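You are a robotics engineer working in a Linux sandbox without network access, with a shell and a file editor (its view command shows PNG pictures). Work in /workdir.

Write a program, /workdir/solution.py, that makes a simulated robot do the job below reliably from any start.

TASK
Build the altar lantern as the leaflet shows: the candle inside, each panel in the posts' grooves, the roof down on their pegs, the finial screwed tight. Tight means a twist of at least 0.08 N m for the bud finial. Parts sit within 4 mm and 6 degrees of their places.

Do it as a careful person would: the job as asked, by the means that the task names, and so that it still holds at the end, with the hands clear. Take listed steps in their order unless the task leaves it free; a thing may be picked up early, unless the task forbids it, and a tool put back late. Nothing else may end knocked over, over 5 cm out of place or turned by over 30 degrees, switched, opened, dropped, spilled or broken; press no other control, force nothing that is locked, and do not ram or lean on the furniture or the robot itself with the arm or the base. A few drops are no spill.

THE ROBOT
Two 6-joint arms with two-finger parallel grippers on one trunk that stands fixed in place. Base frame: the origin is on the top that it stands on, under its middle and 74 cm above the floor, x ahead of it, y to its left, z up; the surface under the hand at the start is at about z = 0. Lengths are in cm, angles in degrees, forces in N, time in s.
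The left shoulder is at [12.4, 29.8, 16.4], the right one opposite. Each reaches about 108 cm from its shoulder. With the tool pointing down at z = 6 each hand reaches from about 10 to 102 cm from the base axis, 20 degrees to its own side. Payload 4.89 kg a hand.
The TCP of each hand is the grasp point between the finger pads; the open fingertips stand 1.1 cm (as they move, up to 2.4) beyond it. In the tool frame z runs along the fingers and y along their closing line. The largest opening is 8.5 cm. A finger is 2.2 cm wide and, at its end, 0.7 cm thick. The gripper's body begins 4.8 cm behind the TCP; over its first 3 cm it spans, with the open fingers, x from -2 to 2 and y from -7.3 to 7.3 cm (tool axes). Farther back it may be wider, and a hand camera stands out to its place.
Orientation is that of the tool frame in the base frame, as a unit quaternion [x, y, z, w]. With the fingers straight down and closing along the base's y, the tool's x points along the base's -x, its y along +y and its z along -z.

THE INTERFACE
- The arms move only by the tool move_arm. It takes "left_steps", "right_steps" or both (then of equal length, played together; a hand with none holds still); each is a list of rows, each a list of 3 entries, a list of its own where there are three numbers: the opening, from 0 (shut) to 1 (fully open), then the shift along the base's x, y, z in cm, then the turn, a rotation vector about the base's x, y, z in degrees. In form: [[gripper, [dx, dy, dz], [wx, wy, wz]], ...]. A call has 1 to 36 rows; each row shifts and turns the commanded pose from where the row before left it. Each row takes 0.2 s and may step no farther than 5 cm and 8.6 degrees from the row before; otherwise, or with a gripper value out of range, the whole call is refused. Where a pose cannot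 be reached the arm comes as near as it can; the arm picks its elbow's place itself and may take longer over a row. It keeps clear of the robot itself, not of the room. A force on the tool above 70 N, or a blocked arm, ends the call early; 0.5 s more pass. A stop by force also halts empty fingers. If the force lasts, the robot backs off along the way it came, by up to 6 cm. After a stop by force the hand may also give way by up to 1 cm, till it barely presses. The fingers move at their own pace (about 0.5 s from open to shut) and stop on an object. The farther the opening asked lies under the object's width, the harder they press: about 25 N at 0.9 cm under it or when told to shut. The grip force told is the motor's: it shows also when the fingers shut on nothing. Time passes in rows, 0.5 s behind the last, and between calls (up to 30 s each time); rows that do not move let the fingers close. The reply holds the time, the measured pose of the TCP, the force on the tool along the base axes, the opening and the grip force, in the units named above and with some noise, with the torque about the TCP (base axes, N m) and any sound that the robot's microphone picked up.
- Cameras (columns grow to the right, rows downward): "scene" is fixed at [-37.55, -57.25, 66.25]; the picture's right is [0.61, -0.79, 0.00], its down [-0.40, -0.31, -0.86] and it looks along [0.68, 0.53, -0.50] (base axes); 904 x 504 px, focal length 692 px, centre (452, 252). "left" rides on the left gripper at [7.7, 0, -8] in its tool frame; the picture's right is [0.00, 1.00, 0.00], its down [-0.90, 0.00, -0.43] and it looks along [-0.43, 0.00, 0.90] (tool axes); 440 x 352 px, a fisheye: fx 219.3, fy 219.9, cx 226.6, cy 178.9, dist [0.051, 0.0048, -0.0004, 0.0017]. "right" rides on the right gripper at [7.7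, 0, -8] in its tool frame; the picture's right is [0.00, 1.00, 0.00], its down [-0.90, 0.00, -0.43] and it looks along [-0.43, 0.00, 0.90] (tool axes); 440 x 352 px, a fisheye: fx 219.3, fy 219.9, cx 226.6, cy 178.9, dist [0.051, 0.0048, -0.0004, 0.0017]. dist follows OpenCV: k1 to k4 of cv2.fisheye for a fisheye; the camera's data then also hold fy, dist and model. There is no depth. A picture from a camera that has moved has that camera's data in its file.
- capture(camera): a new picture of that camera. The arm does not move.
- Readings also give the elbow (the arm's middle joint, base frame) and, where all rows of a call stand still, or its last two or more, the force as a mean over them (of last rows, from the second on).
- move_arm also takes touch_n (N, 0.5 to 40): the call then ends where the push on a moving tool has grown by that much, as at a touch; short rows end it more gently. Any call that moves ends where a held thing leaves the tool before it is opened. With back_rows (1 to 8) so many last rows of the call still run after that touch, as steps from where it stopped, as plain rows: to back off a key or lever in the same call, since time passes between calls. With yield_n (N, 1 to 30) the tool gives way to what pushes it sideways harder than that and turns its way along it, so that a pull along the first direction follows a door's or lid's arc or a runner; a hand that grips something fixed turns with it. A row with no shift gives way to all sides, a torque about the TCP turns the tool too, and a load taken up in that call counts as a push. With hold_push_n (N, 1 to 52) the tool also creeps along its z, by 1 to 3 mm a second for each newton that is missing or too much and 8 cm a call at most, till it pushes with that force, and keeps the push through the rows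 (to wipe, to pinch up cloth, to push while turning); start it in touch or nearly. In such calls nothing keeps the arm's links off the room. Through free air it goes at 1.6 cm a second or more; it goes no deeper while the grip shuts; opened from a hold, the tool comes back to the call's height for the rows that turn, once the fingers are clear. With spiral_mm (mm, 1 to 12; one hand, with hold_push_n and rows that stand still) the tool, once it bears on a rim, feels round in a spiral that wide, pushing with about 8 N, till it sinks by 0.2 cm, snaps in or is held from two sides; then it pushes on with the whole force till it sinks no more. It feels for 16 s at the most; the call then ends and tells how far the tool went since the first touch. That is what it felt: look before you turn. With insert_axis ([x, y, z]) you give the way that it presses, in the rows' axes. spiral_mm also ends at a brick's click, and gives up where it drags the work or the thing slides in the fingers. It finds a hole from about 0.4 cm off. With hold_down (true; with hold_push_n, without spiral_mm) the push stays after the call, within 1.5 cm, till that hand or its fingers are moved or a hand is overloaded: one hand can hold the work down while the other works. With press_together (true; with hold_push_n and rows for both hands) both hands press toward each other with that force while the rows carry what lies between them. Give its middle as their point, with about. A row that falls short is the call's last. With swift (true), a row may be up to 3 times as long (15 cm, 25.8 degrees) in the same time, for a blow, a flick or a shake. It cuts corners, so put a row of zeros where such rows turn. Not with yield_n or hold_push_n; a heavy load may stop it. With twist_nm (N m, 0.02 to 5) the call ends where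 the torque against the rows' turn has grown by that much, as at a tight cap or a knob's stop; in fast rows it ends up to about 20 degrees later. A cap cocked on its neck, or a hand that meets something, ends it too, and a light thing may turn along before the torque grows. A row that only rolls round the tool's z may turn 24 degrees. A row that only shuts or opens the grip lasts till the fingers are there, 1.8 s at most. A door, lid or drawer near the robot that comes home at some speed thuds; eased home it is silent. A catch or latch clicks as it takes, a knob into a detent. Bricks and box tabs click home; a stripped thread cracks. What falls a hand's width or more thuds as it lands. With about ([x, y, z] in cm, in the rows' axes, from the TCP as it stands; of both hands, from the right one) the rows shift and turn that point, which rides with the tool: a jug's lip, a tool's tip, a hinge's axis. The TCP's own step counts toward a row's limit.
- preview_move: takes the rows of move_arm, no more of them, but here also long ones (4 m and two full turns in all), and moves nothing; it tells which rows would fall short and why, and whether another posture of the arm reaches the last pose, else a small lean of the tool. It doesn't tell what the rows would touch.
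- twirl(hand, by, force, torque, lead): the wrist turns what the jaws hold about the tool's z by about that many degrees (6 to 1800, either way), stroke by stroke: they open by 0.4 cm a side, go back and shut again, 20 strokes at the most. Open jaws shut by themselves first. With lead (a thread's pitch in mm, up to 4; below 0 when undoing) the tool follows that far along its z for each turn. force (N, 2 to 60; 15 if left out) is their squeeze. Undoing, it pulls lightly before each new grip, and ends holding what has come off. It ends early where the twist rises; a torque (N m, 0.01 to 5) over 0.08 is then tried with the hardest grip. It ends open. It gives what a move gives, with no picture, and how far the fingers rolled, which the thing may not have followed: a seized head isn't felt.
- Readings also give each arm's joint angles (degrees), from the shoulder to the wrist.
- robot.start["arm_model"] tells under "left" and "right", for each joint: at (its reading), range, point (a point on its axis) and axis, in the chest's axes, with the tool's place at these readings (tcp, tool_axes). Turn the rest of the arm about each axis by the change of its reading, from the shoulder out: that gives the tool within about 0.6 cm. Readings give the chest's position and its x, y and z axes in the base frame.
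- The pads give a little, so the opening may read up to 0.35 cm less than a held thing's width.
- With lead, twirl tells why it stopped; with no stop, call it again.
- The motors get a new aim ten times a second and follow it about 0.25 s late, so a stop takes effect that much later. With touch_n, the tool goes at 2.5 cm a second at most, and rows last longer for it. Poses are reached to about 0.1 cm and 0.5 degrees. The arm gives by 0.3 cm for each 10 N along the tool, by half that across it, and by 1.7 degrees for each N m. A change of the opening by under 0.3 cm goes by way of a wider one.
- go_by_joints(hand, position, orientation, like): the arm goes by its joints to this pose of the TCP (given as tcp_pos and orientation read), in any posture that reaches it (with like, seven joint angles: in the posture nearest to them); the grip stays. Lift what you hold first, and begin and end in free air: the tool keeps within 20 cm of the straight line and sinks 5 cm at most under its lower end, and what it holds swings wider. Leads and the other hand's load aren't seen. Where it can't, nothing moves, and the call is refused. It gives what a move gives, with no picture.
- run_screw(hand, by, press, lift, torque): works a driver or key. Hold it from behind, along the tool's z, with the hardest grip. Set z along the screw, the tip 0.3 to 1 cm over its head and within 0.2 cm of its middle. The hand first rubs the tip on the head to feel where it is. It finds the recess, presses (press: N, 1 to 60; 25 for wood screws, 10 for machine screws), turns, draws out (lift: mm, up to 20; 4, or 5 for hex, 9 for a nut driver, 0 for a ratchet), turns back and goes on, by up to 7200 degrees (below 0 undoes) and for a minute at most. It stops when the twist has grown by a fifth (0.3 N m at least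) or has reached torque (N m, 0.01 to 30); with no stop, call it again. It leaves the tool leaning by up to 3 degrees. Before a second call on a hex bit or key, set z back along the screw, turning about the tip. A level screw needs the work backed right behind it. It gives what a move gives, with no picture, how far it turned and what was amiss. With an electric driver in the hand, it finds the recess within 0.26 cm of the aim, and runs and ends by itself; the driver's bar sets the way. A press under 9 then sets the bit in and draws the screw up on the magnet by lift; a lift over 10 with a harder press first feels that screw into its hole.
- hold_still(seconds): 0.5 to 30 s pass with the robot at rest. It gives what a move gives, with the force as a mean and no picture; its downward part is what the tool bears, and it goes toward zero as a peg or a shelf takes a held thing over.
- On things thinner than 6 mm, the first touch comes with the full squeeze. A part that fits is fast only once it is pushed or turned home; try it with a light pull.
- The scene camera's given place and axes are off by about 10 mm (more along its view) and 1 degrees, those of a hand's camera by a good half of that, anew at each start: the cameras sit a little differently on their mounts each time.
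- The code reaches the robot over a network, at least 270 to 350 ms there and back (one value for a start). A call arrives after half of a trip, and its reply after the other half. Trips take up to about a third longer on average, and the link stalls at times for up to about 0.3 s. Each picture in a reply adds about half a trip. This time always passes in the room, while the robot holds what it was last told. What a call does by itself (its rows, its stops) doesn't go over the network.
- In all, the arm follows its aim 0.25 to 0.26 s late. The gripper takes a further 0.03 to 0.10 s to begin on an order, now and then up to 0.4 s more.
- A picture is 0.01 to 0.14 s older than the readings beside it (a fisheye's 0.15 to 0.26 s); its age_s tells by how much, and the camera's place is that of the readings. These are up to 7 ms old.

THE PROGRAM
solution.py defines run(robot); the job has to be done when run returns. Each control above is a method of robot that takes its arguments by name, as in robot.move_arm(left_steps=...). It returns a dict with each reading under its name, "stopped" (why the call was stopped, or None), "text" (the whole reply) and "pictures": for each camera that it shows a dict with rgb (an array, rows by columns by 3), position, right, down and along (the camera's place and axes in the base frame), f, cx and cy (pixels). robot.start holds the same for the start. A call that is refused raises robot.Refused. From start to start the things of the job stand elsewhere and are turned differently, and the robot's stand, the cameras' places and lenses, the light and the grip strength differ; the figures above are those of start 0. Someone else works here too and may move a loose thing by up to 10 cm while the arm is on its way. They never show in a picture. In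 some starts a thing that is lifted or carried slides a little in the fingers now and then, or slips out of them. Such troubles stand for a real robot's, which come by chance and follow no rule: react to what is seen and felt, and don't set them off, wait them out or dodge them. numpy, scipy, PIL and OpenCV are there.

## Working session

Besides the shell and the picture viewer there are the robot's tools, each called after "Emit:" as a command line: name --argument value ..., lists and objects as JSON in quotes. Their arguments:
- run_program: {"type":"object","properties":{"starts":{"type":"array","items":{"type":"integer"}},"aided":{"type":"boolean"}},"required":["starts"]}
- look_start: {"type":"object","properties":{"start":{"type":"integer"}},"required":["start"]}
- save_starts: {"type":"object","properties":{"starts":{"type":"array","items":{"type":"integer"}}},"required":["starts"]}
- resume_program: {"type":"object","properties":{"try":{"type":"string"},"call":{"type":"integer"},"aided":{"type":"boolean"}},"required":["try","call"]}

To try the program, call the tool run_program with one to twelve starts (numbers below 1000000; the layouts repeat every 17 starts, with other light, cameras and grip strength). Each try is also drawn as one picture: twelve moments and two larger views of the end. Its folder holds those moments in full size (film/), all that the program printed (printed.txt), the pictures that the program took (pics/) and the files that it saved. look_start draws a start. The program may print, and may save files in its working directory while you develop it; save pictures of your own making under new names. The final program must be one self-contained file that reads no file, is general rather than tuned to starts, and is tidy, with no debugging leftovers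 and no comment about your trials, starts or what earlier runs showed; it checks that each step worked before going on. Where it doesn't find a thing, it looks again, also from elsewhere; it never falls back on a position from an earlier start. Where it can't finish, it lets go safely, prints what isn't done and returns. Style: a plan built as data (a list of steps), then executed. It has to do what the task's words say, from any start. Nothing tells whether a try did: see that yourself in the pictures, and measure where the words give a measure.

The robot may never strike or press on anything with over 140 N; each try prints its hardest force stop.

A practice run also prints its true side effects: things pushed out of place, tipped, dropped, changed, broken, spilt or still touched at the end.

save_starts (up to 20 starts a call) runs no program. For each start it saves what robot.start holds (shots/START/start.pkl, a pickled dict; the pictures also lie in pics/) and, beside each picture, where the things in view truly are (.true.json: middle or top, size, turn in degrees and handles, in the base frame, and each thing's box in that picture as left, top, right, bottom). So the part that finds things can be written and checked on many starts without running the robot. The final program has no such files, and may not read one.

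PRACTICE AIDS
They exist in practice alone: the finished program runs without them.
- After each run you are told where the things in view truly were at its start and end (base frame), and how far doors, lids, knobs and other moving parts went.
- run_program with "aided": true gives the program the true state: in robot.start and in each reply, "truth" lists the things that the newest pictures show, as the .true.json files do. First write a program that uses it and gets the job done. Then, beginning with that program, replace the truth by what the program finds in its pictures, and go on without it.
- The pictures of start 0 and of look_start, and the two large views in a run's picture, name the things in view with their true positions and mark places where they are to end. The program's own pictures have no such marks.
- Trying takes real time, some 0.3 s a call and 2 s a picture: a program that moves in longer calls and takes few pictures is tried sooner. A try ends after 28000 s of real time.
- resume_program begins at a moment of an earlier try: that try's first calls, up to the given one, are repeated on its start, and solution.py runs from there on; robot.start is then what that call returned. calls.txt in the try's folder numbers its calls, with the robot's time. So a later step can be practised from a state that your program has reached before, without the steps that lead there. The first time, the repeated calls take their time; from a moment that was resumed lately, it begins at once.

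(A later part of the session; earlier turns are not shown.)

```bash
cd /workdir; cat src/a_head.py src/b_arm.py src/c_shapes.py
```

```text
"""Builds the altar lantern. Lengths are in cm, angles in degrees, forces in N."""
import itertools
from collections import namedtuple

import cv2
import numpy as np
from scipy.ndimage import binary_dilation, binary_fill_holes, binary_opening, gaussian_filter1d
from scipy.spatial import cKDTree
from scipy.spatial.distance import cdist
from scipy.spatial.transform import Rotation


# ---------------------------------------------------------------- geometry

ORIGIN, UP = np.zeros(3), np.array([0.0, 0.0, 1.0])


def wrap(angle, period=360.0):
    return (angle + period / 2) % period - period / 2


def heading(angle):
    """Level unit vectors at these angles from the x axis."""
    a = np.radians(angle)
    return np.stack([np.cos(a), np.sin(a), np.zeros_like(a)], -1)


def bearing(v):
    return np.degrees(np.arctan2(v[..., 1], v[..., 0]))


def unit(v):
    return v / np.maximum(np.linalg.norm(v, axis=-1, keepdims=True), 1e-9)


def frame(place=(0, 0, 0), turn=(0, 0, 0)):
    """A rigid motion from a shift and a rotation vector."""
    T = np.eye(4)
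    T[:3, :3] = Rotation.from_rotvec(turn, degrees=True).as_matrix()
    T[:3, 3] = place
    return T


def upright(x, y, z=0.0, yaw=0.0):
    return frame((x, y, z), (0, 0, yaw))


def apply(T, points):
    return np.asarray(points) @ T[:3, :3].T + T[:3, 3]


def turn_between(T_from, T_to):
    """The rotation vector, in base axes, that takes one frame's axes to another's."""
    return Rotation.from_matrix(T_to[:3, :3] @ T_from[:3, :3].T).as_rotvec(degrees=True)


def tool_frames(poses):
    """Tool frames of poses (x, y, z, yaw, pitch); pitch swings the fingers away from the camera."""
    poses = np.asarray(poses, float)
    ahead = heading(poses[..., 3])
    pitch = np.radians(poses[..., 4])[..., None]
    T = np.zeros(poses.shape[:-1] + (4, 4))
    T[..., :3, 0] = -ahead * np.cos(pitch) - UP * np.sin(pitch)
    T[..., :3, 1] = heading(poses[..., 3] + 90)
    T[..., :3, 2] = ahead * np.sin(pitch) - UP * np.cos(pitch)
    T[..., :3, 3] = poses[..., :3]
    T[..., 3, 3] = 1
    return T


def pose_of(T):
    """The pose (x, y, z, yaw, pitch) nearest to a tool frame."""
    yaw = wrap(bearing(T[:3, 1]) - 90)
    pitch = np.degrees(np.arctan2(T[:3, 2] @ heading(yaw), -T[2, 2]))
    return np.array([*T[:3, 3], yaw, pitch])


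def raised(pose, dz):
    return np.asarray(pose, float) + [0, 0, dz, 0, 0]


def chain(a, b, radius, count):
    """Spheres (x, y, z, r) that fill the capsules from points a to points b."""
    a, b = np.asarray(a, float), np.asarray(b, float)
    t = np.linspace(0, 1, count)[:, None]
    centres = a[..., None, :] * (1 - t) + b[..., None, :] * t
    return np.concatenate([centres, np.full(centres.shape[:-1] + (1,), radius)], -1)


class Obstacles:
    """Thin columns (x, y, top) that stand on the bench, and spheres (x, y, z, r)."""

    def __init__(self, columns, spheres):
        points = np.vstack([columns - drop * UP for drop in np.arange(0, 90, 1.5)])
        self.tree, self.spheres = cKDTree(points[points[:, 2] > 0]), spheres

    def gap(self, spheres):
        centres, radii = spheres[..., :3].reshape(-1, 3), spheres[..., 3].ravel()
        to_columns = self.tree.query(centres, distance_upper_bound=12)[0] - 0.4
        to_spheres = (cdist(centres, self.spheres[:, :3]) - self.spheres[:, 3]).min(1)
        return (np.minimum(to_columns, to_spheres) - radii).min()


# ---------------------------------------------------------------- the arms

FULL_OPENING = 8.5
CAMERA = frame((7.7, 0.0, -8.0), (0, -25.5, 0)) @ upright(0, 0, 0, 90)
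STILL = (np.zeros(3), np.zeros(3))
MAST = np.vstack([chain([0.5, 0, 1], [0.5, 0, 3], 5.2, 2), chain([-9, 0, 9.3], [7.2, 0, 9.3], 2.2, 10),
                  chain([1, 0, 10], [-15, 0, 88], 2.3, 24), [[-10, 0, 84, 8]]])


def fingertip(opening):
    """How far the fingertips stand beyond the TCP."""
    return np.sqrt(5.715 ** 2 - (opening / 2 - 0.5) ** 2) - 3.3


def hand_spheres(opening):
    """The gripper and its camera as spheres in the tool frame."""
    y, z = opening / 2, fingertip(opening)
    finger = np.array([[0, y + 0.4, z - 1.0, 1.0], [0, y + 0.6, z - 2.8, 1.2], [0, y + 0.7, z - 5.5, 1.5],
                       [0, y + 2.3, z - 5.8, 1.2], [0, y / 2 + 3.6, z - 8.0, 1.8], [0, 4.2, -8.5, 2.2]])
    body = [[0, 0, -7.0, 2.2], [0, 0, -10.5, 3.9], [0, 0, -13, 3.9], [4.8, 0, -11.5, 2.0], [8.3, 0, -9.5, 2.8]]
    return np.vstack([finger, finger * [1, -1, 1, 1], body])


class Trouble(Exception):
    """A step did not go as planned."""


class Slipped(Trouble):
    """The held part left the fingers."""


class Arm:
    """One arm: its shape, its readings and its moves."""

    SHOULDER_Z, OFFSET, UPPER, FORE, WRIST, HAND = 16.4, 13.4, 42.5, 39.2, 10.0, 24.2

    def __init__(self, robot, side):
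        self.robot, self.side = robot, side
        self.inward = 1 if side == 'right' else -1
        self.foot = np.array([*robot.start['arm_model'][side]['point'][0][:2], 0.0])
        self.hand, self.mount = Part('hand', np.eye(4), solids=[]), Part('mount', np.eye(4), solids=[])
        self.load = np.zeros((0, 4))
        self.read(robot.start)
        self.aim = self.tool.copy()
        self.grip = min(self.width, FULL_OPENING)

    def read(self, reply):
        turn = Rotation.from_quat(reply[f'{self.side}_orientation']).as_rotvec(degrees=True)
        self.hand.local = frame(reply[f'{self.side}_tcp_pos'], turn)
        self.force = np.array(reply[f'{self.side}_contact_force'])
        self.width = reply[f'{self.side}_width']
        self.reply = reply

    @property
    def tool(self):
        return self.hand.local

    @property
    def pose(self):
        return pose_of(self.tool)

    def swing(self, poses):
        """The bearing of the arm's plane, and the wrist's distance along it."""
        T = tool_frames(poses)
        wrist = T[..., :3, 3] - self.HAND * T[..., :3, 2] - self.foot
        out = np.sqrt(np.maximum(wrist[..., 0] ** 2 + wrist[..., 1] ** 2 - self.OFFSET ** 2, 1e-6))
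        return bearing(wrist) - self.inward * np.degrees(np.arctan2(self.OFFSET, out)), out

    def in_plane(self, swing, out, z, roll=0.0):
        """The pose with the fingers down, given by the arm's plane."""
        p = self.foot + out * heading(swing) + self.inward * self.OFFSET * heading(swing + 90)
        return np.array([p[0], p[1], z, swing + roll, 0.0])

    def unwound(self, pose):
        """The same pose with the yaw that the wrist reaches without passing its end."""
        pose = np.array(pose, float)
        swing = self.swing(pose)[0]
        pose[3] = swing + wrap(pose[3] - swing)
        return pose

    def shape(self, poses, opening, load):
        """Spheres of the arm's root, its middle and its hand at these poses, and whether it reaches them."""
        poses = np.atleast_2d(poses)
        T = tool_frames(poses)
        along = T[:, :3, 2]
        swing, out = self.swing(poses)
        u, v = heading(swing), self.inward * heading(swing + 90)
        normal = np.cross(v, along)
        link = -self.inward * unit(normal)
        wrist = T[:, :3, 3] - self.HAND * along
        bend = wrist - self.WRIST * link
        hub = np.broadcast_to(self.foot + self.SHOULDER_Z * UP, u.shape)
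        a, b = np.sum((bend - hub) * u, 1), bend[:, 2] - self.SHOULDER_Z
        fold = np.arccos(np.clip((a * a + b * b - self.UPPER ** 2 - self.FORE ** 2) / (2 * self.UPPER * self.FORE), -1, 1))
        lean = np.arctan2(a, b) - np.arctan2(self.FORE * np.sin(fold), self.UPPER + self.FORE * np.cos(fold))
        elbow = hub + self.UPPER * (np.sin(lean)[:, None] * u + np.cos(lean)[:, None] * UP)
        roll = np.degrees(np.arccos(np.clip(-np.sum(T[:, :3, 0] * link, 1), -1, 1)))
        reached = ((fold > np.radians(14)) & (fold < np.radians(162)) & (roll < 172) & (out > 8)
                   & (np.linalg.norm(normal, axis=1) > 0.4))
        root = np.hstack([chain(hub - 13 * UP, hub - 7 * UP, 6.8, 2), chain(hub, hub + 15.5 * v, 6.1, 5),
                          chain(hub + 13.8 * v, elbow + 13.8 * v, 5.0, 11)])
        middle = np.hstack([chain(elbow, elbow + 14.7 * v, 5.8, 4), chain(elbow + 0.7 * v, bend - 12.7 * v, 4.0, 11),
                            chain(bend - 14.5 * v, bend, 4.0, 5), chain(bend - link, wrist, 4.0, 4),
                            chain(wrist - 2 * along, wrist + 9 * along, 4.0, 4)])
        local = np.vstack([hand_spheres(opening), load])
        hand = np.concatenate([np.einsum('nij,mj->nmi', T[:, :3, :3], local[:, :3]) + T[:, None, :3, 3],
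                               np.broadcast_to(local[:, 3:], (len(T), len(local), 1))], -1)
        return root, middle, hand, reached

    def spheres(self, pose):
        return np.hstack(self.shape(pose, self.width, self.load)[:3])[0]

    def clearance(self, poses, obstacles, opening, load):
        """How far the arm stays from these obstacles, and from where the robot would hold it off itself."""
        root, middle, hand, reached = self.shape(poses, opening, load)
        if not reached.all():
            return -100.0
        body = np.hstack([root, middle, hand])
        ends = np.hstack([middle[:, 12:], hand])
        own = np.linalg.norm(ends[:, :, None, :3] - root[:, None, :, :3], axis=-1) - ends[:, :, None, 3] - root[:, None, :, 3]
        return min(obstacles.gap(body), own.min() - 3.0)

    def leg(self, start, goal, curved=False):
        """Poses a row apart from one pose to another: straight, or round the arm's foot."""
        t = np.linspace(0, 1, 50)[:, None]
        dense = start + (goal - start) * t
        if curved:
            ends = np.array([start[:3], goal[:3]]) - self.foot
            angle, radius = bearing(ends), np.hypot(ends[:, 0], ends[:, 1])
            dense[:, :2] = (self.foot + (radius[0] + np.diff(radius) * t) * heading(angle[0] + np.diff(angle) * t[:, 0]))[:, :2]
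        steps = np.diff(dense, axis=0)
        rows = 49 * max(np.linalg.norm(steps[:, :3], axis=1).max() / 4.0, np.linalg.norm(steps[:, 3:], axis=1).max() / 7.5)
        at = np.linspace(0, 49, int(rows) + 2)
        return np.array([np.interp(at, np.arange(50), column) for column in dense.T]).T

    def route(self, start, goal, *scene):
        """The lowest clear way up, across and down between two poses, or else the clearest: (clearance, poses)."""
        start, goal = self.unwound(start), self.unwound(goal)
        ends = [self.clearance(pose, *scene) for pose in (start, goal)]
        best = (-100.0, None)
        for height in [0, *np.arange(min(start[2], goal[2]) + 4, 53, 4)] if min(ends) > -100 else []:
            a, b = raised(start, max(height - start[2], 0)), raised(goal, max(height - goal[2], 0))
            up, down = self.leg(start, a), self.leg(b, goal)
            shafts = min(self.clearance(poses, *scene) + max(1.8, 2.8 - end) for poses, end in zip((up, down), ends))
            for curved in (False, True) if shafts > best[0] else ():
                across = self.leg(a, b, curved)
                room = min(self.clearance(across, *scene), shafts)
                if room > best[0] + 0.05:
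                    best = (room, np.vstack([poses[1:] for poses in (up, across, down) if np.ptp(poses, axis=0).any()] or [goal]))
                if room >= 2.5:
                    return best
        return best

    def refuses(self, *ways):
        """Whether the robot itself would stop short somewhere along these ways."""
        poses = [way[int(index)] for way in ways for index in np.linspace(0, len(way) - 1, min(len(way), 17))]
        frames = [self.aim, *tool_frames(poses)]
        steps = [[self.grip / FULL_OPENING, (U[:3, 3] - T[:3, 3]).tolist(), turn_between(T, U).tolist()]
                 for T, U in zip(frames, frames[1:])]
        text = self.robot.preview_move(**{f'{self.side}_steps': steps})['text']
        log('   preview', text[:200])
        return 'fall short' in text

    def send(self, rows, **options):
        """Plays rows of (shift, turn) with the present grip; tells whether a touch ended them."""
        steps = [[self.grip / FULL_OPENING, shift.tolist(), turn.tolist()] for shift, turn in rows]
        self.read(self.robot.move_arm(**{f'{self.side}_steps': steps}, **options))
        for shift, turn in rows:
            self.aim[:3, :3] = frame(turn=turn)[:3, :3] @ self.aim[:3, :3]
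            self.aim[:3, 3] += shift
        trace(self, rows, options)
        stopped = self.reply['stopped'] or ''
        if 'touch_n' in options and 'as was asked' in stopped or 'hold_push_n' in options:
            self.aim[2, 3] = self.tool[2, 3]
        elif stopped or 'out of reach' in self.reply['text']:
            self.aim = self.tool.copy()
            if 'left the tool' in stopped:
                raise Slipped('it slipped out of the fingers')
            raise Trouble(f'the {self.side} arm was stopped: {stopped or "out of reach"}')
        return bool(stopped)

    def follow(self, poses):
        """Moves through free air along some poses, and comes to rest."""
        frames = [self.aim, *tool_frames(poses)]
        rows = []
        for T, U in zip(frames, frames[1:]):
            shift, turn = U[:3, 3] - T[:3, 3], turn_between(T, U)
            count = int(max(np.linalg.norm(shift) / 4.9, np.linalg.norm(turn) / 8.4)) + 1
            rows += [(shift / count, turn / count)] * count
        rows += [STILL] * 2
        for first in range(0, len(rows), 36):
            self.send(rows[first:first + 36])
        miss, twist = self.tool[:3, 3] - self.aim[:3, 3], turn_between(self.aim, self.tool)
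        self.aim[:3, 3] += np.where(np.abs(miss) > 0.2, 1.0, 0.3) * miss
        self.aim[:3, :3] = frame(turn=np.where(np.abs(twist) > 0.5, 1.0, 0.3) * twist)[:3, :3] @ self.aim[:3, :3]

    def glide(self, goal, point=ORIGIN):
        """Sinks to a nearby pose in short stages, each of which mends what the last one missed at a point of the tool;
        tells whether a touch stopped it."""
        wanted = tool_frames(goal)
        for stages in (4, 3, 2, 1, 1, 1, 1):
            shift, turn = apply(wanted, point) - apply(self.tool, point), turn_between(self.tool, wanted)
            turn *= np.abs(turn) > [0.55, 0.55, 0.3]
            if np.hypot(*shift[:2]) < 0.05 and not turn.any() and abs(shift[2]) < 0.12:
                break
            shift -= np.cross(np.radians(turn), self.tool[:3, :3] @ point)
            shift *= np.where(np.abs(shift) > 0.15, 1.0, 0.8) / [1, 1, stages]
            count = int(max(np.linalg.norm(shift) / 0.4, np.linalg.norm(turn) / 3)) + 1
            if self.send([(shift / count, turn / count)] * count + [STILL], touch_n=6):
                return True
        return False

    def lower(self, distance, step, touch):
        """Goes down by a distance or until a touch of this force; tells whether it touched."""
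        count = min(int(distance / step) + 1, 36)
        return self.send([(-UP * distance / count, STILL[1])] * count, touch_n=touch)

    def rise(self, distance, step=0.6):
        count = min(int(distance / step) + 1, 35)
        self.send([(UP * distance / count, STILL[1])] * count + [STILL])

    def push(self, force, rows, twist=0.0, point=ORIGIN):
        """Presses down for some rows, first twisting about the upright line through a point of the tool."""
        turn = twist / 2 * UP
        shift = np.cross(self.tool[:3, :3] @ point, np.radians(turn))
        self.send([(shift, turn)] * 2 + [STILL] * (rows - 2), hold_push_n=force, insert_axis=[0, 0, -1])

    def set_grip(self, opening):
        self.grip = opening
        self.send([STILL] * 2)


# ---------------------------------------------------------------- the kit's shapes

def polygon(corners):
    return heading(np.arange(corners) * 360.0 / corners)[:, :2]


def segment(first, last, inner):
    """An outline of an arc of the unit circle, closed through a point on the x axis."""
    return np.vstack([heading(np.linspace(first, last, 7))[:, :2], [inner, 0]])


def rectangle(length, width):
    return np.array([[1, -1], [1, 1], [-1, 1], [-1, -1]]) * [length / 2, width / 2]


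class Solid:
    """A convex body: an outline scaled at each of its levels (z, scale), with points along its edges."""

    def __init__(self, paint, outline, levels, at=np.eye(4), weight=1.0):
        self.paint, self.weight = paint, weight
        rings = apply(at, [np.c_[outline * scale, np.full(len(outline), z)] for z, scale in levels])
        after = np.roll(rings, -1, axis=1)
        sides = unit(np.cross(after[:-1] - rings[:-1], rings[1:] - rings[:-1]))
        normals = np.vstack([-at[:3, 2], sides.reshape(-1, 3), at[:3, 2]])
        anchors = np.vstack([rings[0, 0], rings[:-1].reshape(-1, 3), rings[-1, 0]])
        self.planes = np.c_[normals, -np.sum(normals * anchors, 1)]
        self.corners = rings.reshape(-1, 3)
        self.centre = self.corners.mean(0)
        self.radius = np.linalg.norm(self.corners - self.centre, axis=1).max()
        faces = np.concatenate([np.broadcast_to(normals[0], sides[:1].shape), sides,
                                np.broadcast_to(normals[-1], sides[:1].shape)])
        level = np.concatenate([rings, after, faces[:-1], faces[1:]], -1)
        rising = np.concatenate([rings[:-1], rings[1:], sides, np.roll(sides, 1, axis=1)], -1)
        marks = []
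        for a, b, first, second in np.vstack([level.reshape(-1, 12), rising.reshape(-1, 12)]).reshape(-1, 4, 3):
            length = np.linalg.norm(b - a)
            if length > 0.08:
                count = max(int(length / 0.3), 4 if len(outline) == 4 and length > 0.4 else 1)
                marks += [[a + (b - a) * (k + 0.5) / count, (b - a) / length, first, second] for k in range(count)]
        self.marks = np.array(marks)


ROUND, HEXAGON = polygon(24), polygon(6)
BASE_TOP, POST_CIRCLE = 3.2, 6.6
TENON, POST_TOP, POST_LENGTH, PANEL_HEIGHT = 2.0, 12.0, 13.0, 10.0
KNOB_TOP, STUD_TOP = 5.2, 6.3

SHAPES = {
    'base': [Solid('walnut', HEXAGON, [(1.0, 8.55), (3.0, 8.65), (BASE_TOP, 8.45)]),
             Solid('brass', ROUND, [(3.5, 2.5), (3.8, 2.5)], weight=0),
             Solid('walnut', ROUND, [(BASE_TOP, 2.05), (3.81, 2.05)], weight=0),
             *[Solid('hollow', rectangle(0.78, 1.18), [(3.1, 1), (BASE_TOP + 0.005, 1)],
                     upright(*POST_CIRCLE * heading(a)[:2], 0, a), weight=3) for a in range(0, 360, 60)]],
    'candle': [Solid('wax', ROUND, [(0.1, 1.88), (4.2, 1.92)]),
               Solid('gilt', polygon(8), [(4.2, 0.3), (5.0, 0.45), (6.2, 0.05)], weight=0)],
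    'post': [*[Solid('ebony', segment(*arc), [(TENON, 1), (POST_TOP, 1)])
               for arc in ((0, 103, 0.34), (-103, 0, 0.34), (135, 225, -0.32))],
             *[Solid('hollow', outline, [(TENON + 0.1, 1), (POST_TOP - 0.1, 1)], weight=0)
               for outline in (0.99 * segment(103, 105, 0.3), 0.99 * segment(-105, -103, 0.3), 0.7 * polygon(12))],
             Solid('ebony', rectangle(0.8, 1.2), [(0, 0.8), (0.15, 1), (TENON, 1)]),
             Solid('ebony', polygon(8), [(POST_TOP - 0.2, 0.36), (12.55, 0.36), (POST_LENGTH, 0.14)])],
    'panel': [Solid('gilt', rectangle(5.76, 0.52), [(0, 1), (PANEL_HEIGHT, 1)])],
    'roof': [Solid('red', HEXAGON, [(1.05, 9.5), (1.45, 9.55), (3.6, 1.6)]),
             Solid('walnut', ROUND, [(3.55, 1.72), (KNOB_TOP, 1.62)]),
             Solid('brass', polygon(8), [(KNOB_TOP, 0.25), (STUD_TOP, 0.25)], weight=0)],
    'finial': [Solid('brass', ROUND, [(0.1, 1.33), (1.0, 1.35), (1.4, 1.2)]),
               Solid('brass', ROUND, [(1.4, 1.2), (2.1, 1.31), (3.0, 0.93), (4.1, 0.05)])],
    'post rack': [Solid('pine', rectangle(8.8, 14.0), [(0, 1), (2.4, 1)])],
    'panel rack': [Solid('pine', rectangle(7.6, 18.6), [(0, 1), (2.2, 1)])],
}


def finger_solids(opening):
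    """The fingers and their links as the hand's camera sees them, in the tool frame."""
    y, z = opening / 2, fingertip(opening)
    boxes = [(2.3, y, y + 1.3, z - 4.0, z + 0.1), (3.0, y + 0.1, y + 2.2, z - 6.0, z - 2.2),
             (4.0, y + 0.1, y + 3.8, z - 7.0, z - 4.2), (4.0, 0.9, 7.3, -9.0, z - 6.0)]
    return [Solid('robot', rectangle(length, far - near), [(low, 1), (high, 1)], upright(0, sign * (near + far) / 2))
            for length, near, far, low, high in boxes for sign in (-1, 1)]


class Part:
    """A rigid thing, placed in the frame of what carries it."""

    def __init__(self, kind, local, carrier=None, solids=None):
        self.kind, self.local, self.carrier = kind, local, carrier
        self.solids = SHAPES[kind] if solids is None else solids

    @property
    def pose(self):
        return self.local if self.carrier is None else self.carrier.pose @ self.local

    @property
    def root(self):
        return self if self.carrier is None else self.carrier.root

    @property
    def height(self):
        return max(solid.corners[:, 2].max() for solid in self.solids)

    def rides_on(self, other):
        return self is other or (self.carrier is not None and self.carrier.rides_on(other))

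    def hand_over(self, carrier):
        self.local = self.pose if carrier is None else np.linalg.inv(carrier.pose) @ self.pose
        self.carrier = carrier


def outline(parts, cell=1.0):
    """A point for each cell of space that the edges of some parts pass through."""
    points = np.vstack([np.zeros((0, 3))] + [apply(part.pose, solid.marks[:, 0]) for part in parts for solid in part.solids])
    points = points[np.argsort(-points[:, 2])]
    return points[np.unique(np.floor(points / cell), axis=0, return_index=True)[1]]


def columns_of(parts):
    """Columns (x, y, top) under the edges of some parts."""
    points = outline(parts)
    points = points[np.argsort(-points[:, 2])]
    return points[np.unique(np.floor(points[:, :2]), axis=0, return_index=True)[1]]
```

```bash
cd /workdir; cat src/d_sight.py src/e_survey.py
```

```text
# ---------------------------------------------------------------- seeing

# Colours (from above, from the side) as multiples of the bench's red, green and blue.
PAINTS = {
    'walnut': [(1.16, 0.67, 0.69), (0.54, 0.27, 0.21)],
    'ebony': [(1.31, 0.83, 0.92), (0.59, 0.29, 0.22)],
    'hollow': [(0.26, 0.11, 0.09), (0.23, 0.09, 0.05)],
    'pine': [(1.6, 1.04, 0.94), (0.93, 0.61, 0.52)],
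    'gilt': [(2.0, 1.21, 0.83), (1.15, 0.64, 0.36)],
    'brass': [(1.25, 0.76, 0.21), (0.9, 0.59, 0.16)],
    'red': [(1.82, 0.81, 0.7), (1.0, 0.42, 0.3)],
    'wax': [(2.5, 1.9, 2.0), (0.98, 0.77, 0.67)],
    'robot': [(np.nan,) * 3, (np.nan,) * 3],
}


def cast(eye, rays, parts):
    """How far rays from the eye go among these parts, and the colour that they meet."""
    depth = eye[2] / np.maximum(-rays[:, 2], 1e-3)
    colour = np.ones_like(rays)
    for part in parts:
        pose = part.pose
        origin, ways = (eye - pose[:3, 3]) @ pose[:3, :3], rays @ pose[:3, :3]
        for solid in part.solids:
            to = solid.centre - origin
            near = np.flatnonzero(to @ to - (ways @ to) ** 2 < solid.radius ** 2)
            if len(near):
                slope = ways[near] @ solid.planes[:, :3].T + 1e-12
                reach = -(solid.planes @ [*origin, 1]) / slope
                entry = np.where(slope < 0, reach, -np.inf)
                first = entry.max(1)
                hit = (first > 0) & (first < np.where(slope > 0, reach, np.inf).min(1)) & (first < depth[near])
                upward = solid.planes[entry[hit].argmax(1), :3] @ pose[2, :3] > 0.6
                depth[near[hit]] = first[hit]
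                colour[near[hit]] = np.where(upward[:, None], *PAINTS[solid.paint])
    return depth, colour


class View:
    """One picture of a hand's camera, with its colours as multiples of the bench's."""

    def __init__(self, picture, tool, mount, opening, arms):
        rgb = picture['rgb'].astype(np.float32)
        red, green, blue = np.moveaxis(cv2.blur(rgb, (3, 3)), 2, 0)
        bench = (green > 1.12 * red) & (green > 1.05 * blue) & (green > 40)
        self.rgb = rgb / np.median(rgb[bench] if bench.sum() > 500 else rgb.reshape(-1, 3), 0).clip(1)
        self.focal = np.array([picture['f'], picture['fy']])
        self.middle = np.array([picture['cx'], picture['cy']])
        self.dist = picture['dist']
        self.given, self.mount, self.arms = tool @ CAMERA, mount, arms
        self.blinds = [Part('fingers', tool, solids=finger_solids(opening))]
        self.free = None

    @property
    def pose(self):
        return self.given @ self.mount.local

    def project(self, points):
        pose = self.pose
        q = (points - pose[:3, 3]) @ pose[:3, :3]
        off = np.maximum(np.hypot(q[..., :1], q[..., 1:2]), 1e-9)
        angle = np.arctan2(off, q[..., 2:])
        return self.middle + self.focal * angle * np.polyval([*self.dist[::-1], 1], angle ** 2) * q[..., :2] / off

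    def shows(self, pixels, margin=3):
        inside = (pixels > margin) & (pixels < np.array(self.rgb.shape[1::-1]) - 1 - margin)
        return inside.all(-1) & (np.linalg.norm(pixels - self.middle, axis=-1) < 238 - margin)

    def sample(self, image, pixels):
        pixels = pixels.astype(np.float32)
        return cv2.remap(image, pixels[..., 0], pixels[..., 1], cv2.INTER_CUBIC, borderMode=cv2.BORDER_REPLICATE)

    def rays(self, pixels):
        flat = (pixels - self.middle) / self.focal
        off = angle = np.maximum(np.linalg.norm(flat, axis=-1, keepdims=True), 1e-9)
        for _ in range(4):
            angle = off / np.polyval([*self.dist[::-1], 1], angle ** 2)
        return np.concatenate([flat / off * np.sin(angle), np.cos(angle)], -1) @ self.pose[:3, :3].T

    def clear(self, pixels):
        """Whether the robot leaves the sight free at these pixels."""
        if self.free is None:
            grid = np.stack(np.meshgrid(*[np.arange(2, size, 4.0) for size in self.rgb.shape[1::-1]]), -1)
            eye, rays = self.pose[:3, 3], self.rays(grid).reshape(-1, 3)
            hidden = np.isnan(cast(eye, rays, self.blinds)[1][:, 0]) | self.behind_arms(eye + 200 * rays)
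            self.free = (~hidden).reshape(grid.shape[:2]).astype(np.float32)
        return self.sample(self.free, pixels / 4 - 0.5) > 0.5

    def behind_arms(self, points):
        eye = self.pose[:3, 3]
        to = self.arms[:, :3] - eye
        along = unit(points - eye) @ to.T
        return ((np.sum(to * to, 1) - along ** 2 < self.arms[:, 3] ** 2) & (along > 0)
                & (along < np.linalg.norm(points - eye, axis=1)[:, None])).any(1)


class Edges:
    """The edges that some parts should show in a view, and the colour steps that are there across them."""

    STEP = 0.5

    def __init__(self, view, parts, scene, reach):
        self.view, self.parts = view, parts
        eye = view.pose[:3, 3]
        marks, owner, weight, crease = [], [], [], []
        for index, part in enumerate(parts):
            origin = apply(np.linalg.inv(part.pose), eye)
            for solid in part.solids:
                facing = np.einsum('nfk,nk->nf', solid.marks[:, 2:], origin - solid.marks[:, 0]) > 0
                sharp = np.sum(solid.marks[:, 2] * solid.marks[:, 3], 1) < 0.6
                drawn = ((facing[:, 0] != facing[:, 1]) | (facing.all(1) & sharp)) & (solid.weight > 0)
                marks.append(solid.marks[drawn, :2])
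                crease += [*facing.all(1)[drawn]]
                owner += [index] * drawn.sum()
                weight += [solid.weight] * drawn.sum()
        marks, self.owner, self.weight = np.vstack(marks), np.array(owner), np.array(weight, float)
        self.local = marks[:, 0]
        points, along = self.points(), np.einsum('nij,nj->ni', self.poses()[:, :3, :3], marks[:, 1])
        rays, distance = unit(points - eye), np.linalg.norm(points - eye, axis=1)
        aside = unit(np.cross(rays, along)) * 0.7 / view.focal[0]
        depth, colour = cast(eye, unit(np.vstack([rays, rays + aside, rays - aside])), [*scene, *view.blinds])
        _, ahead, behind = np.split(colour, 3)
        self.pixels = view.project(points)
        run = view.project(points + 0.1 * along) - self.pixels
        self.normals = unit(run[:, ::-1] * [-1, 1])
        self.normals *= np.sign(np.sum(self.normals * (view.project(points + aside) - self.pixels), 1))[:, None]
        # Shadows change brightness but not hue, so a step in brightness counts only where it is large.
        step, shade = ahead - behind, unit(ahead + behind)
        brighter = np.sum(step * shade, 1, keepdims=True)
        heeded = 0.25 * np.clip(np.abs(brighter) / np.linalg.norm(ahead + behind, axis=1, keepdims=True) * 8 - 1, 0, 1)
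        probe = step - (1 - heeded) * brighter * shade
        contrast = np.nan_to_num(np.sum(step * probe, 1) / np.sum((ahead + behind) ** 2, 1))
        self.weight *= np.minimum(np.linalg.norm(run, axis=1) * 1.5, 1)
        keep = ((depth[:len(points)] > distance - 0.08) & (contrast > 0.004) & view.shows(self.pixels)
                & ~view.behind_arms(points))
        for name in ('local', 'owner', 'weight', 'pixels', 'normals'):
            setattr(self, name, getattr(self, name)[keep])
        self.offsets = np.arange(-reach, reach + 0.1, self.STEP)
        self.steps = np.zeros((0, len(self.offsets)))
        if keep.any():
            probe = (probe / np.sum(step * probe, 1, keepdims=True).clip(1e-6))[keep]
            line = self.pixels[:, None] + self.offsets[:, None] * self.normals[:, None]
            tangent = self.normals[:, None, ::-1] * [-1, 1]
            colours = sum(view.sample(view.rgb, line + k * tangent) for k in (-1, 0, 1)) / 3
            self.steps = gaussian_filter1d(np.einsum('nsk,nk->ns', colours, probe), 1.3, order=1, mode='nearest') / self.STEP
            # In the hand's shade a top may be darker than its sides.
            shaded = (np.array(crease) & (distance < 14))[keep]
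            self.steps[shaded] = np.abs(self.steps[shaded])

    def poses(self):
        return np.array([part.pose for part in self.parts])[self.owner]

    def points(self):
        poses = self.poses()
        return np.einsum('nij,nj->ni', poses[:, :3, :3], self.local) + poses[:, :3, 3]

    def shifts(self):
        """How far the edges now lie from where they were first drawn, across themselves."""
        return np.sum((self.view.project(self.points()) - self.pixels) * self.normals, 1)

    def support(self, shifts):
        """How well the picture bears out each of several sets of shifts."""
        strength = self.steps.clip(0) / (self.steps.clip(0) + 0.12)
        index = np.rint((shifts - self.offsets[0]) / self.STEP).astype(int).clip(0, len(self.offsets) - 1)
        return strength[np.arange(len(strength)), index] @ self.weight

    def lock(self, shifts):
        """Ties each edge to the colour step nearest to these shifts."""
        before, here, after = self.steps[:, :-2], self.steps[:, 1:-1], self.steps[:, 2:]
        merit = np.where((here > before) & (here >= after), here, 0) * np.exp(-(self.offsets[1:-1] - shifts[:, None]) ** 2 / 4)
        at = np.arange(len(here)), merit.argmax(1)
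        bend = np.minimum(before[at] - 2 * here[at] + after[at], -1e-9)
        self.found = self.offsets[1:-1][at[1]] + self.STEP * (0.5 * (before[at] - after[at]) / bend).clip(-1, 1)
        self.trust = self.weight * (merit[at] > 1e-4) * (here[at] / 0.12).clip(0, 1) ** 2

    def agreement(self):
        """The weight of the edges that the picture shows where they now lie, and of them all."""
        return (np.sqrt(self.trust * self.weight) * (np.abs(self.found - self.shifts()) < 1.2)).sum(), self.weight.sum()


class Play:
    """How far some parts may be off: likely shifts and turns in each one's frame, about a point in it."""

    def __init__(self, *entries):
        self.entries = [(part, part.local @ frame(pivot), frame(-np.array(pivot)), np.array(spread, float))
                        for part, spread, pivot in entries]
        self.free = np.flatnonzero(np.concatenate([spread for *_, spread in self.entries]))
        self.now = np.zeros(len(self.free))

    def set(self, amounts):
        self.now = amounts
        every = np.zeros((len(self.entries), 6))
        every.flat[self.free] = amounts
        for (part, before, after, spread), amount in zip(self.entries, every):
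            part.local = before @ frame(*np.split(amount * spread, 2)) @ after

    def slopes(self, edges):
        """The edges' shifts, and how they change with each amount."""
        now, columns = self.now, []
        for nudge in [*np.eye(len(now)) * 1e-3, 0]:
            self.set(now + nudge)
            columns.append(np.concatenate([e.shifts() for e in edges]))
        return columns[-1], (np.array(columns[:-1]) - columns[-1]).T / 1e-3

    def hunt(self, edges):
        """Locks the edges of one view at the best of many trial poses."""
        shifts, slopes = self.slopes([edges])
        chance = np.random.default_rng(0)
        best = np.zeros((1, len(self.now)))
        for width, count in ((1.2, 3000), (0.3, 1000), (0.1, 600), (0.03, 400)):
            trials = np.vstack([best, best[chance.integers(len(best), size=count)] + chance.normal(0, width, (count, len(self.now)))])
            merit = edges.support(shifts + trials @ slopes.T) * np.exp(-0.01 * np.sum(trials ** 2, 1))
            best = trials[np.argsort(-merit)[:count // 200]]
        edges.lock(shifts + slopes @ best[0])
        return best[0]

    def solve(self, edges, widths):
        """Fits the amounts to locked edges, heeding less and less those that lie far off."""
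        found, trust = np.concatenate([e.found for e in edges]), np.concatenate([e.trust for e in edges])
        for width in widths:
            shifts, slopes = self.slopes(edges)
            change = np.zeros_like(self.now)
            for _ in range(5):
                heed = trust / (1 + ((found - shifts - slopes @ change) / width) ** 2) ** 2
                change = np.linalg.solve(slopes.T @ (heed[:, None] * slopes) + np.eye(len(change)),
                                         slopes.T @ (heed * (found - shifts)) - self.now)
            self.set(self.now + change)


def refine(views, parts, scene, play, rounds=2):
    """Fits poses that are nearly right to the edges in some views; tells what share of them agrees, and of how many."""
    for _ in range(rounds):
        edges = [Edges(view, parts, scene, 5) for view in views]
        for e in edges:
            e.lock(np.zeros(len(e.weight)))
        play.solve(edges, (2.0, 1.0))
    agreed, total = np.sum([e.agreement() for e in edges], 0)
    return agreed / max(total, 1), total


def track(view, parts, scene, play, reach=16):
    """Fits poses that may be off by some pixels to the edges in one view."""
    edges = Edges(view, parts, scene, reach)
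    if len(edges.weight):
        play.set(play.hunt(edges))
    return refine([view], parts, scene, play)


# ---------------------------------------------------------------- finding things on the bench

def tones(rgb):
    """Two hues and the brightness of colours, as logarithms."""
    red, green, blue = np.moveaxis(np.log(np.asarray(rgb, np.float32) + 0.03), -1, 0)
    return np.stack([red - green, blue - green, green], -1)


def likeness(view, paint):
    """For each pixel, from 0 to 1, how much it looks like a paint or like the bench."""
    seen = tones(cv2.GaussianBlur(view.rgb, (0, 0), 0.7))
    if paint == 'bench':
        return np.clip((0.16 - seen[..., 0]) / 0.06, 0, 1) * (np.abs(seen[..., 1]) < 0.2) * (seen[..., 2] > -1.2)
    spread = np.array([0.1, 0.45 if paint in ('brass', 'gilt') else 0.14, 0.6], np.float32)
    return np.max([np.exp(-0.5 * np.sum(((seen - tone) / spread) ** 2, -1)) for tone in tones(PAINTS[paint])], 0)


class Survey:
    """Level slices of the space over the bench, as several views show it."""

    def __init__(self, views, cell):
        self.views, self.cell = views, cell
        self.grid = np.stack(np.meshgrid(np.arange(-12, 72, cell), np.arange(-66, 66, cell), indexing='ij'), -1)
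        self.images, self.sights, self.slices = {}, {}, {}

    def sight(self, z):
        """Where each view has the cells of a slice, and whether it sees them."""
        if z not in self.sights:
            points = np.dstack([self.grid, np.full(self.grid.shape[:2], z)])
            pixels = [view.project(points).astype(np.float32) for view in self.views]
            self.sights[z] = pixels, np.array([view.shows(p) & view.clear(p) for view, p in zip(self.views, pixels)])
        return self.sights[z]

    def slice(self, z, paint):
        """How much of a paint the cells show; for the bench, how surely some view looks through them."""
        if paint not in self.images:
            self.images[paint] = [likeness(view, paint).astype(np.float32) for view in self.views]
        if (z, paint) not in self.slices:
            pixels, seen = self.sight(z)
            values = seen * np.array([view.sample(image, p) for view, image, p in zip(self.views, self.images[paint], pixels)])
            self.slices[z, paint] = values.max(0).clip(0, 1) if paint == 'bench' else values.sum(0) / seen.sum(0).clip(2)
        return self.slices[z, paint]

    def candidates(self, parts, levels, yaws, taken):
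        """The places (score, pose) off some columns where a group of parts, led by its first, fits best."""
        span = np.arange(-13, 13.1, self.cell)
        window = np.stack(np.meshgrid(span, span, indexing='ij'), -1)
        scores = []
        for yaw in yaws:
            place = upright(0, 0, 0, yaw) @ np.linalg.inv(parts[0].pose)
            painted, free = [], []
            for z in levels:
                points = np.dstack([window, np.full(window.shape[:2], z), np.ones(window.shape[:2])])
                gaps = {}
                for part in parts:
                    local = points @ np.linalg.inv(place @ part.pose).T
                    for solid in part.solids:
                        if solid.weight and solid.paint != 'hollow' and solid.corners[:, 2].min() < local[0, 0, 2] < solid.corners[:, 2].max():
                            gaps[solid.paint] = np.minimum(gaps.get(solid.paint, np.inf), (local @ solid.planes[1:-1].T).max(-1))
                for paint, gap in gaps.items():
                    painted.append(self.mean_under(self.slice(z, paint), gap < 0.05))
                gap = np.min(list(gaps.values()), 0)
                free.append(self.mean_under(self.slice(z, 'bench'), (gap > 0.9) & (gap < 2.2)))
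                free.append(1 - self.mean_under(self.slice(z, 'bench'), gap < -0.2 + 0.3 * (gap.min() > -0.4)))
            scores.append(np.sqrt(np.prod(painted, 0).clip(0) ** (1 / len(painted))) * np.mean(free, 0) ** 2)
        best, turn = np.max(scores, 0), np.argmax(scores, 0)
        best[self.footprint(taken)] = 0
        found = []
        while len(found) < 3 and best.max() > max([0.2] + [0.8 * score for score, _ in found]):
            cell = np.unravel_index(best.argmax(), best.shape)
            found.append((best[cell], upright(*self.grid[cell], 0, yaws[turn[cell]])))
            best[np.linalg.norm(self.grid - self.grid[cell], axis=-1) < 5] = 0
        return found

    @staticmethod
    def mean_under(values, mask):
        return cv2.filter2D(values.astype(np.float32), -1, mask.astype(np.float32) / mask.sum(), borderType=cv2.BORDER_CONSTANT)

    def footprint(self, columns):
        """The cells under and between some columns."""
        return binary_fill_holes(cKDTree(columns[:, :2]).query(self.grid)[0] < 1.6)

    def clutter(self, known, feet):
        """Columns (x, y, top) for what stands on the bench besides known columns and the robot, and for the wall."""
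        x = self.grid[..., 0]
        other = ~self.footprint(known) & (cKDTree(feet).query(self.grid)[0] > 11) & (x > 2)
        top, standing = np.zeros(x.shape, np.float32), other
        for z in range(1, 31, 2):
            filled = standing & (self.slice(z, 'bench') < 0.5) & (self.sight(z)[1].sum(0) >= 2)
            filled = binary_opening(filled, np.ones((2, 2)))
            top[filled] = z + 2
            standing = binary_dilation(filled, np.ones((3, 3))) & other
        # No view passes close before the leaflet, which leans back; it rises no steeper than this.
        for row in range(1, len(top)):
            top[row] = np.minimum(top[row], top[row - 1] + 2.5 * self.cell + 1.5 * (top[row - 1] == 0))
        wall = x[(self.slice(1, 'bench') > 0.5).sum(1) > 8].max()
        top[x >= wall] = 90
        outer = top > cv2.erode(top, np.ones((3, 3)))
        return np.c_[self.grid[outer], top[outer]]
```

```bash
cd /workdir; cat src/f_bench.py; cat src/h_plan.py src/x_dev.py src/exp3.py build.sh
```

```text
# ---------------------------------------------------------------- the bench

# For each thing: the slices in which it is looked for, and the turn after which it looks the same from afar.
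SEARCHES = {'base': ((2,), 60), 'roof': ((2,), 60), 'post rack': ((2, 5, 10), 180), 'panel rack': ((2, 5, 10), 180),
            'candle': ((2, 4), 0), 'finial': ((1.2, 2), 0)}
SLOTS = {'post': [(x, y, 0.5) for x in (-2.3, 2.3) for y in (-4.5, 0, 4.5)],
         'panel': [(0, y, 0.4) for y in (-7.5, -4.5, -1.5, 1.5, 4.5, 7.5)]}
STATIONS = [(25, 45, 80), (18, 38, 170), (15, 10, 190), (42, 8, -70), (42, 25, 10)]
NO_LOAD = np.zeros((0, 4))


def stations(side):
    """Points from which to look over the left (1) or the right (-1) half of the bench."""
    return [(x, side * y, side * yaw) for x, y, yaw in STATIONS]


def flat(shift, turn):
    """The play of a thing that stands on the bench."""
    return shift, shift, 0, 0, 0, turn


class Bench:
    """What the robot knows of its bench: where things are, and how its arms get about."""

    def __init__(self, robot):
        self.robot = robot
        self.arms = [Arm(robot, side) for side in ('right', 'left')]
        self.things = {kind: Part(kind, np.eye(4)) for kind in SEARCHES}
        self.parts = [*self.things.values()]
        self.parts += [Part(kind, frame(slot), self.things[f'{kind} rack']) for kind in SLOTS for slot in SLOTS[kind]]
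        self.missing = [*self.things.values()]
        self.clutter = np.zeros((0, 3))
        self.leans = []
        self.active = None

    def other(self, arm):
        return self.arms[arm is self.arms[0]]

    def group(self, root):
        return [part for part in self.parts if part.rides_on(root)]

    def scene(self, *left_out):
        """The parts whose places are known, without those on some roots."""
        return [part for part in self.parts if not any(part.rides_on(root) for root in [*left_out, *self.missing])]

    def columns(self, *left_out):
        return np.vstack([self.clutter, columns_of(self.scene(*left_out, *[arm.hand for arm in self.arms]))])

    # Getting about.

    def surroundings(self, arm, *left_out):
        other = self.other(arm)
        return Obstacles(self.columns(*left_out), np.vstack([MAST, other.spheres(other.pose)]))

    def sweep(self, arm, swing):
        """The poses by which the tucked arm swings toward a bearing, as far as they are clear."""
        start = float(arm.swing(arm.pose)[0])
        poses = [arm.in_plane(angle, 27, 52) for angle in np.linspace(start, swing, int(abs(swing - start) / 6) + 2)]
        scene = Obstacles(self.columns(), MAST), arm.width, arm.load
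        return [poses[0], *itertools.takewhile(lambda pose: arm.clearance(pose, *scene) > 0.8, poses[1:])]

    def parking(self, arm):
        return self.sweep(arm, arm.inward * 110)

    def make_way(self, arm):
        """Parks the other arm behind the trunk."""
        other = self.other(arm)
        poses = self.parking(other)
        if np.linalg.norm(poses[-1][:3] - other.pose[:3]) > 2:
            self.travel(other, poses[0])
            other.follow(poses)
        self.active = arm

    def way(self, arm, goal):
        """The best way to a pose, from the parking place too: (clearance, poses)."""
        lead = [arm.pose]
        if arm.inward * arm.swing(arm.pose)[0] > 80 and arm.pose[2] > 50:
            lead = self.sweep(arm, arm.inward * np.clip(arm.inward * arm.swing(goal)[0], 0, 60))
        room, poses = arm.route(lead[-1], goal, self.surroundings(arm), max(arm.width, arm.grip), arm.load)
        return room, poses if poses is None else np.vstack([*lead[1:], poses])

    def travel(self, arm, goal):
        room, poses = self.way(arm, goal)
        log('travel', arm.side, np.array(goal), 'room %.1f' % room)
        if room < 0.5:
            raise Trouble(f'the {arm.side} arm has no clear way')
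        arm.follow(poses)

    # Looking.

    def look(self, arm):
        """Takes a picture; the camera's given axes are finer than the arm's reading, but lean by a steady amount."""
        picture = self.robot.capture(camera=arm.side)['pictures'][arm.side]
        tool = arm.tool.copy()
        axes = Rotation.from_matrix(np.transpose([picture[name] for name in ('right', 'down', 'along')]))
        tool[:3, :3] = axes.as_matrix() @ CAMERA[:3, :3].T
        self.leans.append(turn_between(tool, arm.tool))
        tool[:3, :3] = frame(turn=np.median(self.leans, 0))[:3, :3] @ tool[:3, :3]
        arm.hand.local = tool
        root, middle, _, _ = arm.shape(arm.pose, arm.width, NO_LOAD)
        other = self.other(arm)
        view = View(picture, tool, arm.mount, arm.width, np.vstack([MAST, root[0], middle[0, :-8], other.spheres(other.pose)]))
        keep(self, arm, view, picture)
        return view

    def look_at(self, arm, target, distance, yaws, aside=0.0):
        """A view of a point from the first of these sides that can be reached, or None."""
        for yaw in yaws:
            camera = tool_frames([0, 0, 0, yaw, 0]) @ CAMERA
            goal = np.array([*(target - apply(camera, (aside, 0, distance))), yaw, 0])
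            room, poses = self.way(arm, goal)
            if room > 1.5 and not arm.refuses(poses):
                arm.follow(poses)
                return self.look(arm)
        return None

    def look_round(self, arm, stations, distance):
        """Views of points on the bench, each (x, y, yaw) from about that side."""
        views = [self.look_at(arm, np.array([x, y, 0]), distance, yaw + np.array([0, 30, -30, 60, -60])) for x, y, yaw in stations]
        return [view for view in views if view]

    def fit(self, thing, views):
        """Fits a roughly placed thing to the views that show it best; tells what share of its edges agrees."""
        group, scene = self.group(thing), self.scene() + self.group(thing)
        shown = [Edges(view, group, scene, 1).weight.sum() for view in views]
        best = [views[index] for index in np.argsort(shown)[::-1][:4]]
        turn = 5 if SEARCHES[thing.kind][1] else 0
        track(best[0], group, scene, Play((thing, flat(0.7, turn), ORIGIN)))
        return refine(best, group, scene, Play((thing, flat(0.5, turn), ORIGIN)))[0]

    def candidates(self, survey, thing):
        levels, period = SEARCHES[thing.kind]
        return survey.candidates(self.group(thing), levels, np.arange(0, max(period, 1), 6) - period / 2, columns_of(self.scene()))

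    def sketch(self, views):
        """Places the large things roughly, by their colours and shapes alone."""
        survey = Survey(views, 0.5)
        for thing in [thing for thing in self.missing if SEARCHES[thing.kind][1]]:
            for score, pose in self.candidates(survey, thing)[:1]:
                log('sketch', thing.kind, round(float(score), 2), np.r_[pose[:2, 3], bearing(pose[:3, 0])])
                if score > 0.4:
                    thing.local = pose
                    self.missing.remove(thing)

    def find(self, views):
        """Places those missing things whose colours and edges the views show."""
        survey = Survey(views, 0.5)
        for thing in [*self.missing]:
            trials = []
            for score, pose in self.candidates(survey, thing):
                for flip in (0, 180) if thing.kind == 'post rack' else (0,):
                    thing.local = pose @ upright(0, 0, 0, flip)
                    trials.append((score, self.fit(thing, views), thing.local))
            log('find', thing.kind, [(round(float(a), 2), round(float(b), 2), np.r_[c[:2, 3], bearing(c[:3, 0])]) for a, b, c in trials])
            trials = [trial for trial in trials if trial[1] > 0.6]
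            if trials:
                thing.local = max(trials, key=lambda trial: trial[0] * trial[1])[2]
                self.missing.remove(thing)

    def map_clutter(self, views):
        feet = [arm.foot[:2] for arm in self.arms] + [MAST[0, :2]]
        self.clutter = Survey(views, 1.0).clutter(columns_of(self.scene()), feet)

    def calibrate(self, arm):
        """Learns how an arm's camera sits on its mount from views of the base; returns them."""
        base = self.things['base']
        top = apply(base.pose, BASE_TOP * UP)
        swing = arm.swing([*top, 0, 0])[0]
        views = [self.look_at(arm, top, distance, swing + roll + np.array([0, 20, -20, 40, -40]), aside)
                 for roll, distance, aside in ((-150, 25, 0), (-90, 32, 9), (-30, 25, 0), (30, 32, -9), (90, 25, 0), (150, 32, 9))]
        views = [view for view in views if view]
        scene, edges = self.scene(), []
        for view in views:
            edges.append(Edges(view, [base], scene, 24))
            play = Play((base, (0.8, 0.8, 0.6, 0, 0, 2.5), ORIGIN))
            play.hunt(edges[-1])
            play.set(0 * play.now)
        if len(views) >= 3:
            play = Play((arm.mount, (0.6, 0.6, 0.8, 0.6, 0.6, 0.6), ORIGIN), (base, flat(1, 3), ORIGIN))
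            play.solve(edges, (20, 8, 3, 1.5))
            q = refine(views, [base], scene, play)
            log('calibrate', arm.side, len(views), q, play.now, np.r_[base.pose[:2, 3], bearing(base.pose[:3, 0])])
            if q[0] > 0.8:
                return views
        raise Trouble(f'the {arm.side} camera could not be set by the base')

    def explore(self):
        """Finds the kit and whatever else stands about, and sets both cameras."""
        views = []
        for arm in self.arms:
            swing = float(arm.swing(arm.pose)[0])
            arm.follow([raised(arm.pose, 38 - arm.pose[2])])
            for roll, out in ((-135, 40), (-45, 45), (45, 34), (135, 42)):
                arm.follow(arm.leg(arm.unwound(arm.pose), arm.in_plane(swing, out, 44, arm.inward * roll)))
                views.append(self.look(arm))
        self.sketch(views)
        self.map_clutter(views)
        for arm in self.arms:
            self.make_way(arm)
            views += self.look_round(arm, stations(-arm.inward), 55)
            if self.things['base'] in self.missing:
                views += self.look_round(arm, stations(arm.inward), 55)
                self.sketch(views)
            views += self.calibrate(arm)
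        self.missing = [*self.things.values()]
        self.find(views)
        self.map_clutter(views)

    def search(self, arm, thing):
        """Looks for a thing again: round where it was, then all over the bench."""
        spots = [stations(1) + stations(-1)]
        if thing not in self.missing:
            spots.insert(0, [(*thing.pose[:2, 3], yaw) for yaw in range(-135, 180, 90)])
            self.missing.append(thing)
        views = []
        for points in spots:
            views += self.look_round(arm, points, 48)
            if views:
                self.find(views)
            if thing not in self.missing:
                return
        raise Trouble(f'the {thing.kind} is not to be found')


# ---------------------------------------------------------------- the plan

PANEL_CIRCLE = POST_CIRCLE * np.cos(np.radians(30))
PLAN = [
    Step('candle', Builder.mount, 'candle', 'base', upright(0, 0, BASE_TOP), 0.6),
    *[Step(f'post {n + 1}', Builder.mount, 'post', 'base',
           upright(0, 0, 0, 60 * n) @ upright(POST_CIRCLE, 0, BASE_TOP - TENON), TENON) for n in range(6)],
    *[Step(f'panel {n + 1}', Builder.mount, 'panel', 'base',
           upright(0, 0, 0, 60 * n + 30) @ upright(PANEL_CIRCLE, 0, BASE_TOP, 90), PANEL_HEIGHT) for n in range(6)],
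    Step('roof', Builder.mount, 'roof', 'base', upright(0, 0, 13.25), 1.0),
    Step('finial on its stud', Builder.mount, 'finial', 'roof', upright(0, 0, 5.85), 0.45),
    Step('finial tight', Builder.screw, 'finial', 'roof', upright(0, 0, 5.25), 0),
]

import pickle, time, os
np.set_printoptions(precision=2, suppress=True, linewidth=220)
OUT = []
import builtins
def log(*a):
    with open('log.txt', 'a') as f: builtins.print(*a, file=f)
def dump(): pickle.dump(OUT, open('explore.pkl', 'wb'))
def trace(arm, rows, options):
    r = arm.reply
    extra = [l for l in r['text'].split('\n') if not l.startswith(('t:', 'left_', 'right_', 'chest', 'right joints', 'left joints', 'stopped', 'head pan'))]
    log(f"   [{r['t']:.0f}] {arm.side[0]} {len(rows)}r {options or ''} pose={arm.pose} miss={10 * (arm.tool[:3, 3] - arm.aim[:3, 3])} F={arm.force} w={arm.width} g={r[arm.side + '_gripper_force']}", (r['stopped'] or '')[:150], extra or '')
def truth(r):
    T = {}
    for t in r.get('truth', []): T.setdefault(t['name'], []).append(t)
    return T

def keep(bench, arm, view, picture):
    view.raw = picture['rgb']; view.index = len(OUT)
    log(f'   look #{len(OUT)}')
    OUT.append(dict(side=arm.side, pic=picture, tool=arm.tool.copy(), width=arm.width, arms=view.arms, mount=arm.mount.local.copy(),
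                    truth=arm.reply.get('truth'), clutter=bench.clutter, missing=[p.kind for p in bench.missing],
                    parts=[(p.kind, p.local.copy(), None if p.carrier is None else bench.parts.index(p.carrier) if p.carrier in bench.parts else 'hand') for p in bench.parts]))
def six(T): return np.r_[T[:3, 3], Rotation.from_matrix(T[:3, :3]).as_rotvec(degrees=True)]

def run(robot):
    b = Builder(robot); t0 = time.process_time()
    try:
        b.explore()
        log('FOUND', [p.kind for p in b.missing], {k: np.r_[p.pose[:2, 3], bearing(p.pose[:3, 0])] for k, p in b.things.items()}, 'cpu %.0f' % (time.process_time() - t0))
        for step in PLAN:
            log('STEP', step.name, 'cpu %.0f' % (time.process_time() - t0)); step.action(b, step)
    except Exception as e:
        import traceback; log('CRASH', traceback.format_exc())
        if isinstance(e, Slipped):
            arm = b.active; p = [p for p in b.parts if p.carrier is arm.hand][0]; at = p.pose[:3, 3]; log('LOST AT', at)
            p.hand_over(None); b.missing.append(p); arm.load = NO_LOAD; arm.set_grip(5); arm.rise(10, 1)
            b.look_round(arm, [(*at[:2], yaw) for yaw in range(-135, 180, 90)], 42)
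    finally: dump()
#!/bin/bash
# usage: build.sh [extra files]   (development build)
cd /workdir; cat src/[a-w]_*.py src/x_dev.py "$@" > solution.py; cat src/[a-w]_*.py src/x_dev.py > lib.py; python3 -c "import ast;ast.parse(open('/workdir/solution.py').read())"
```

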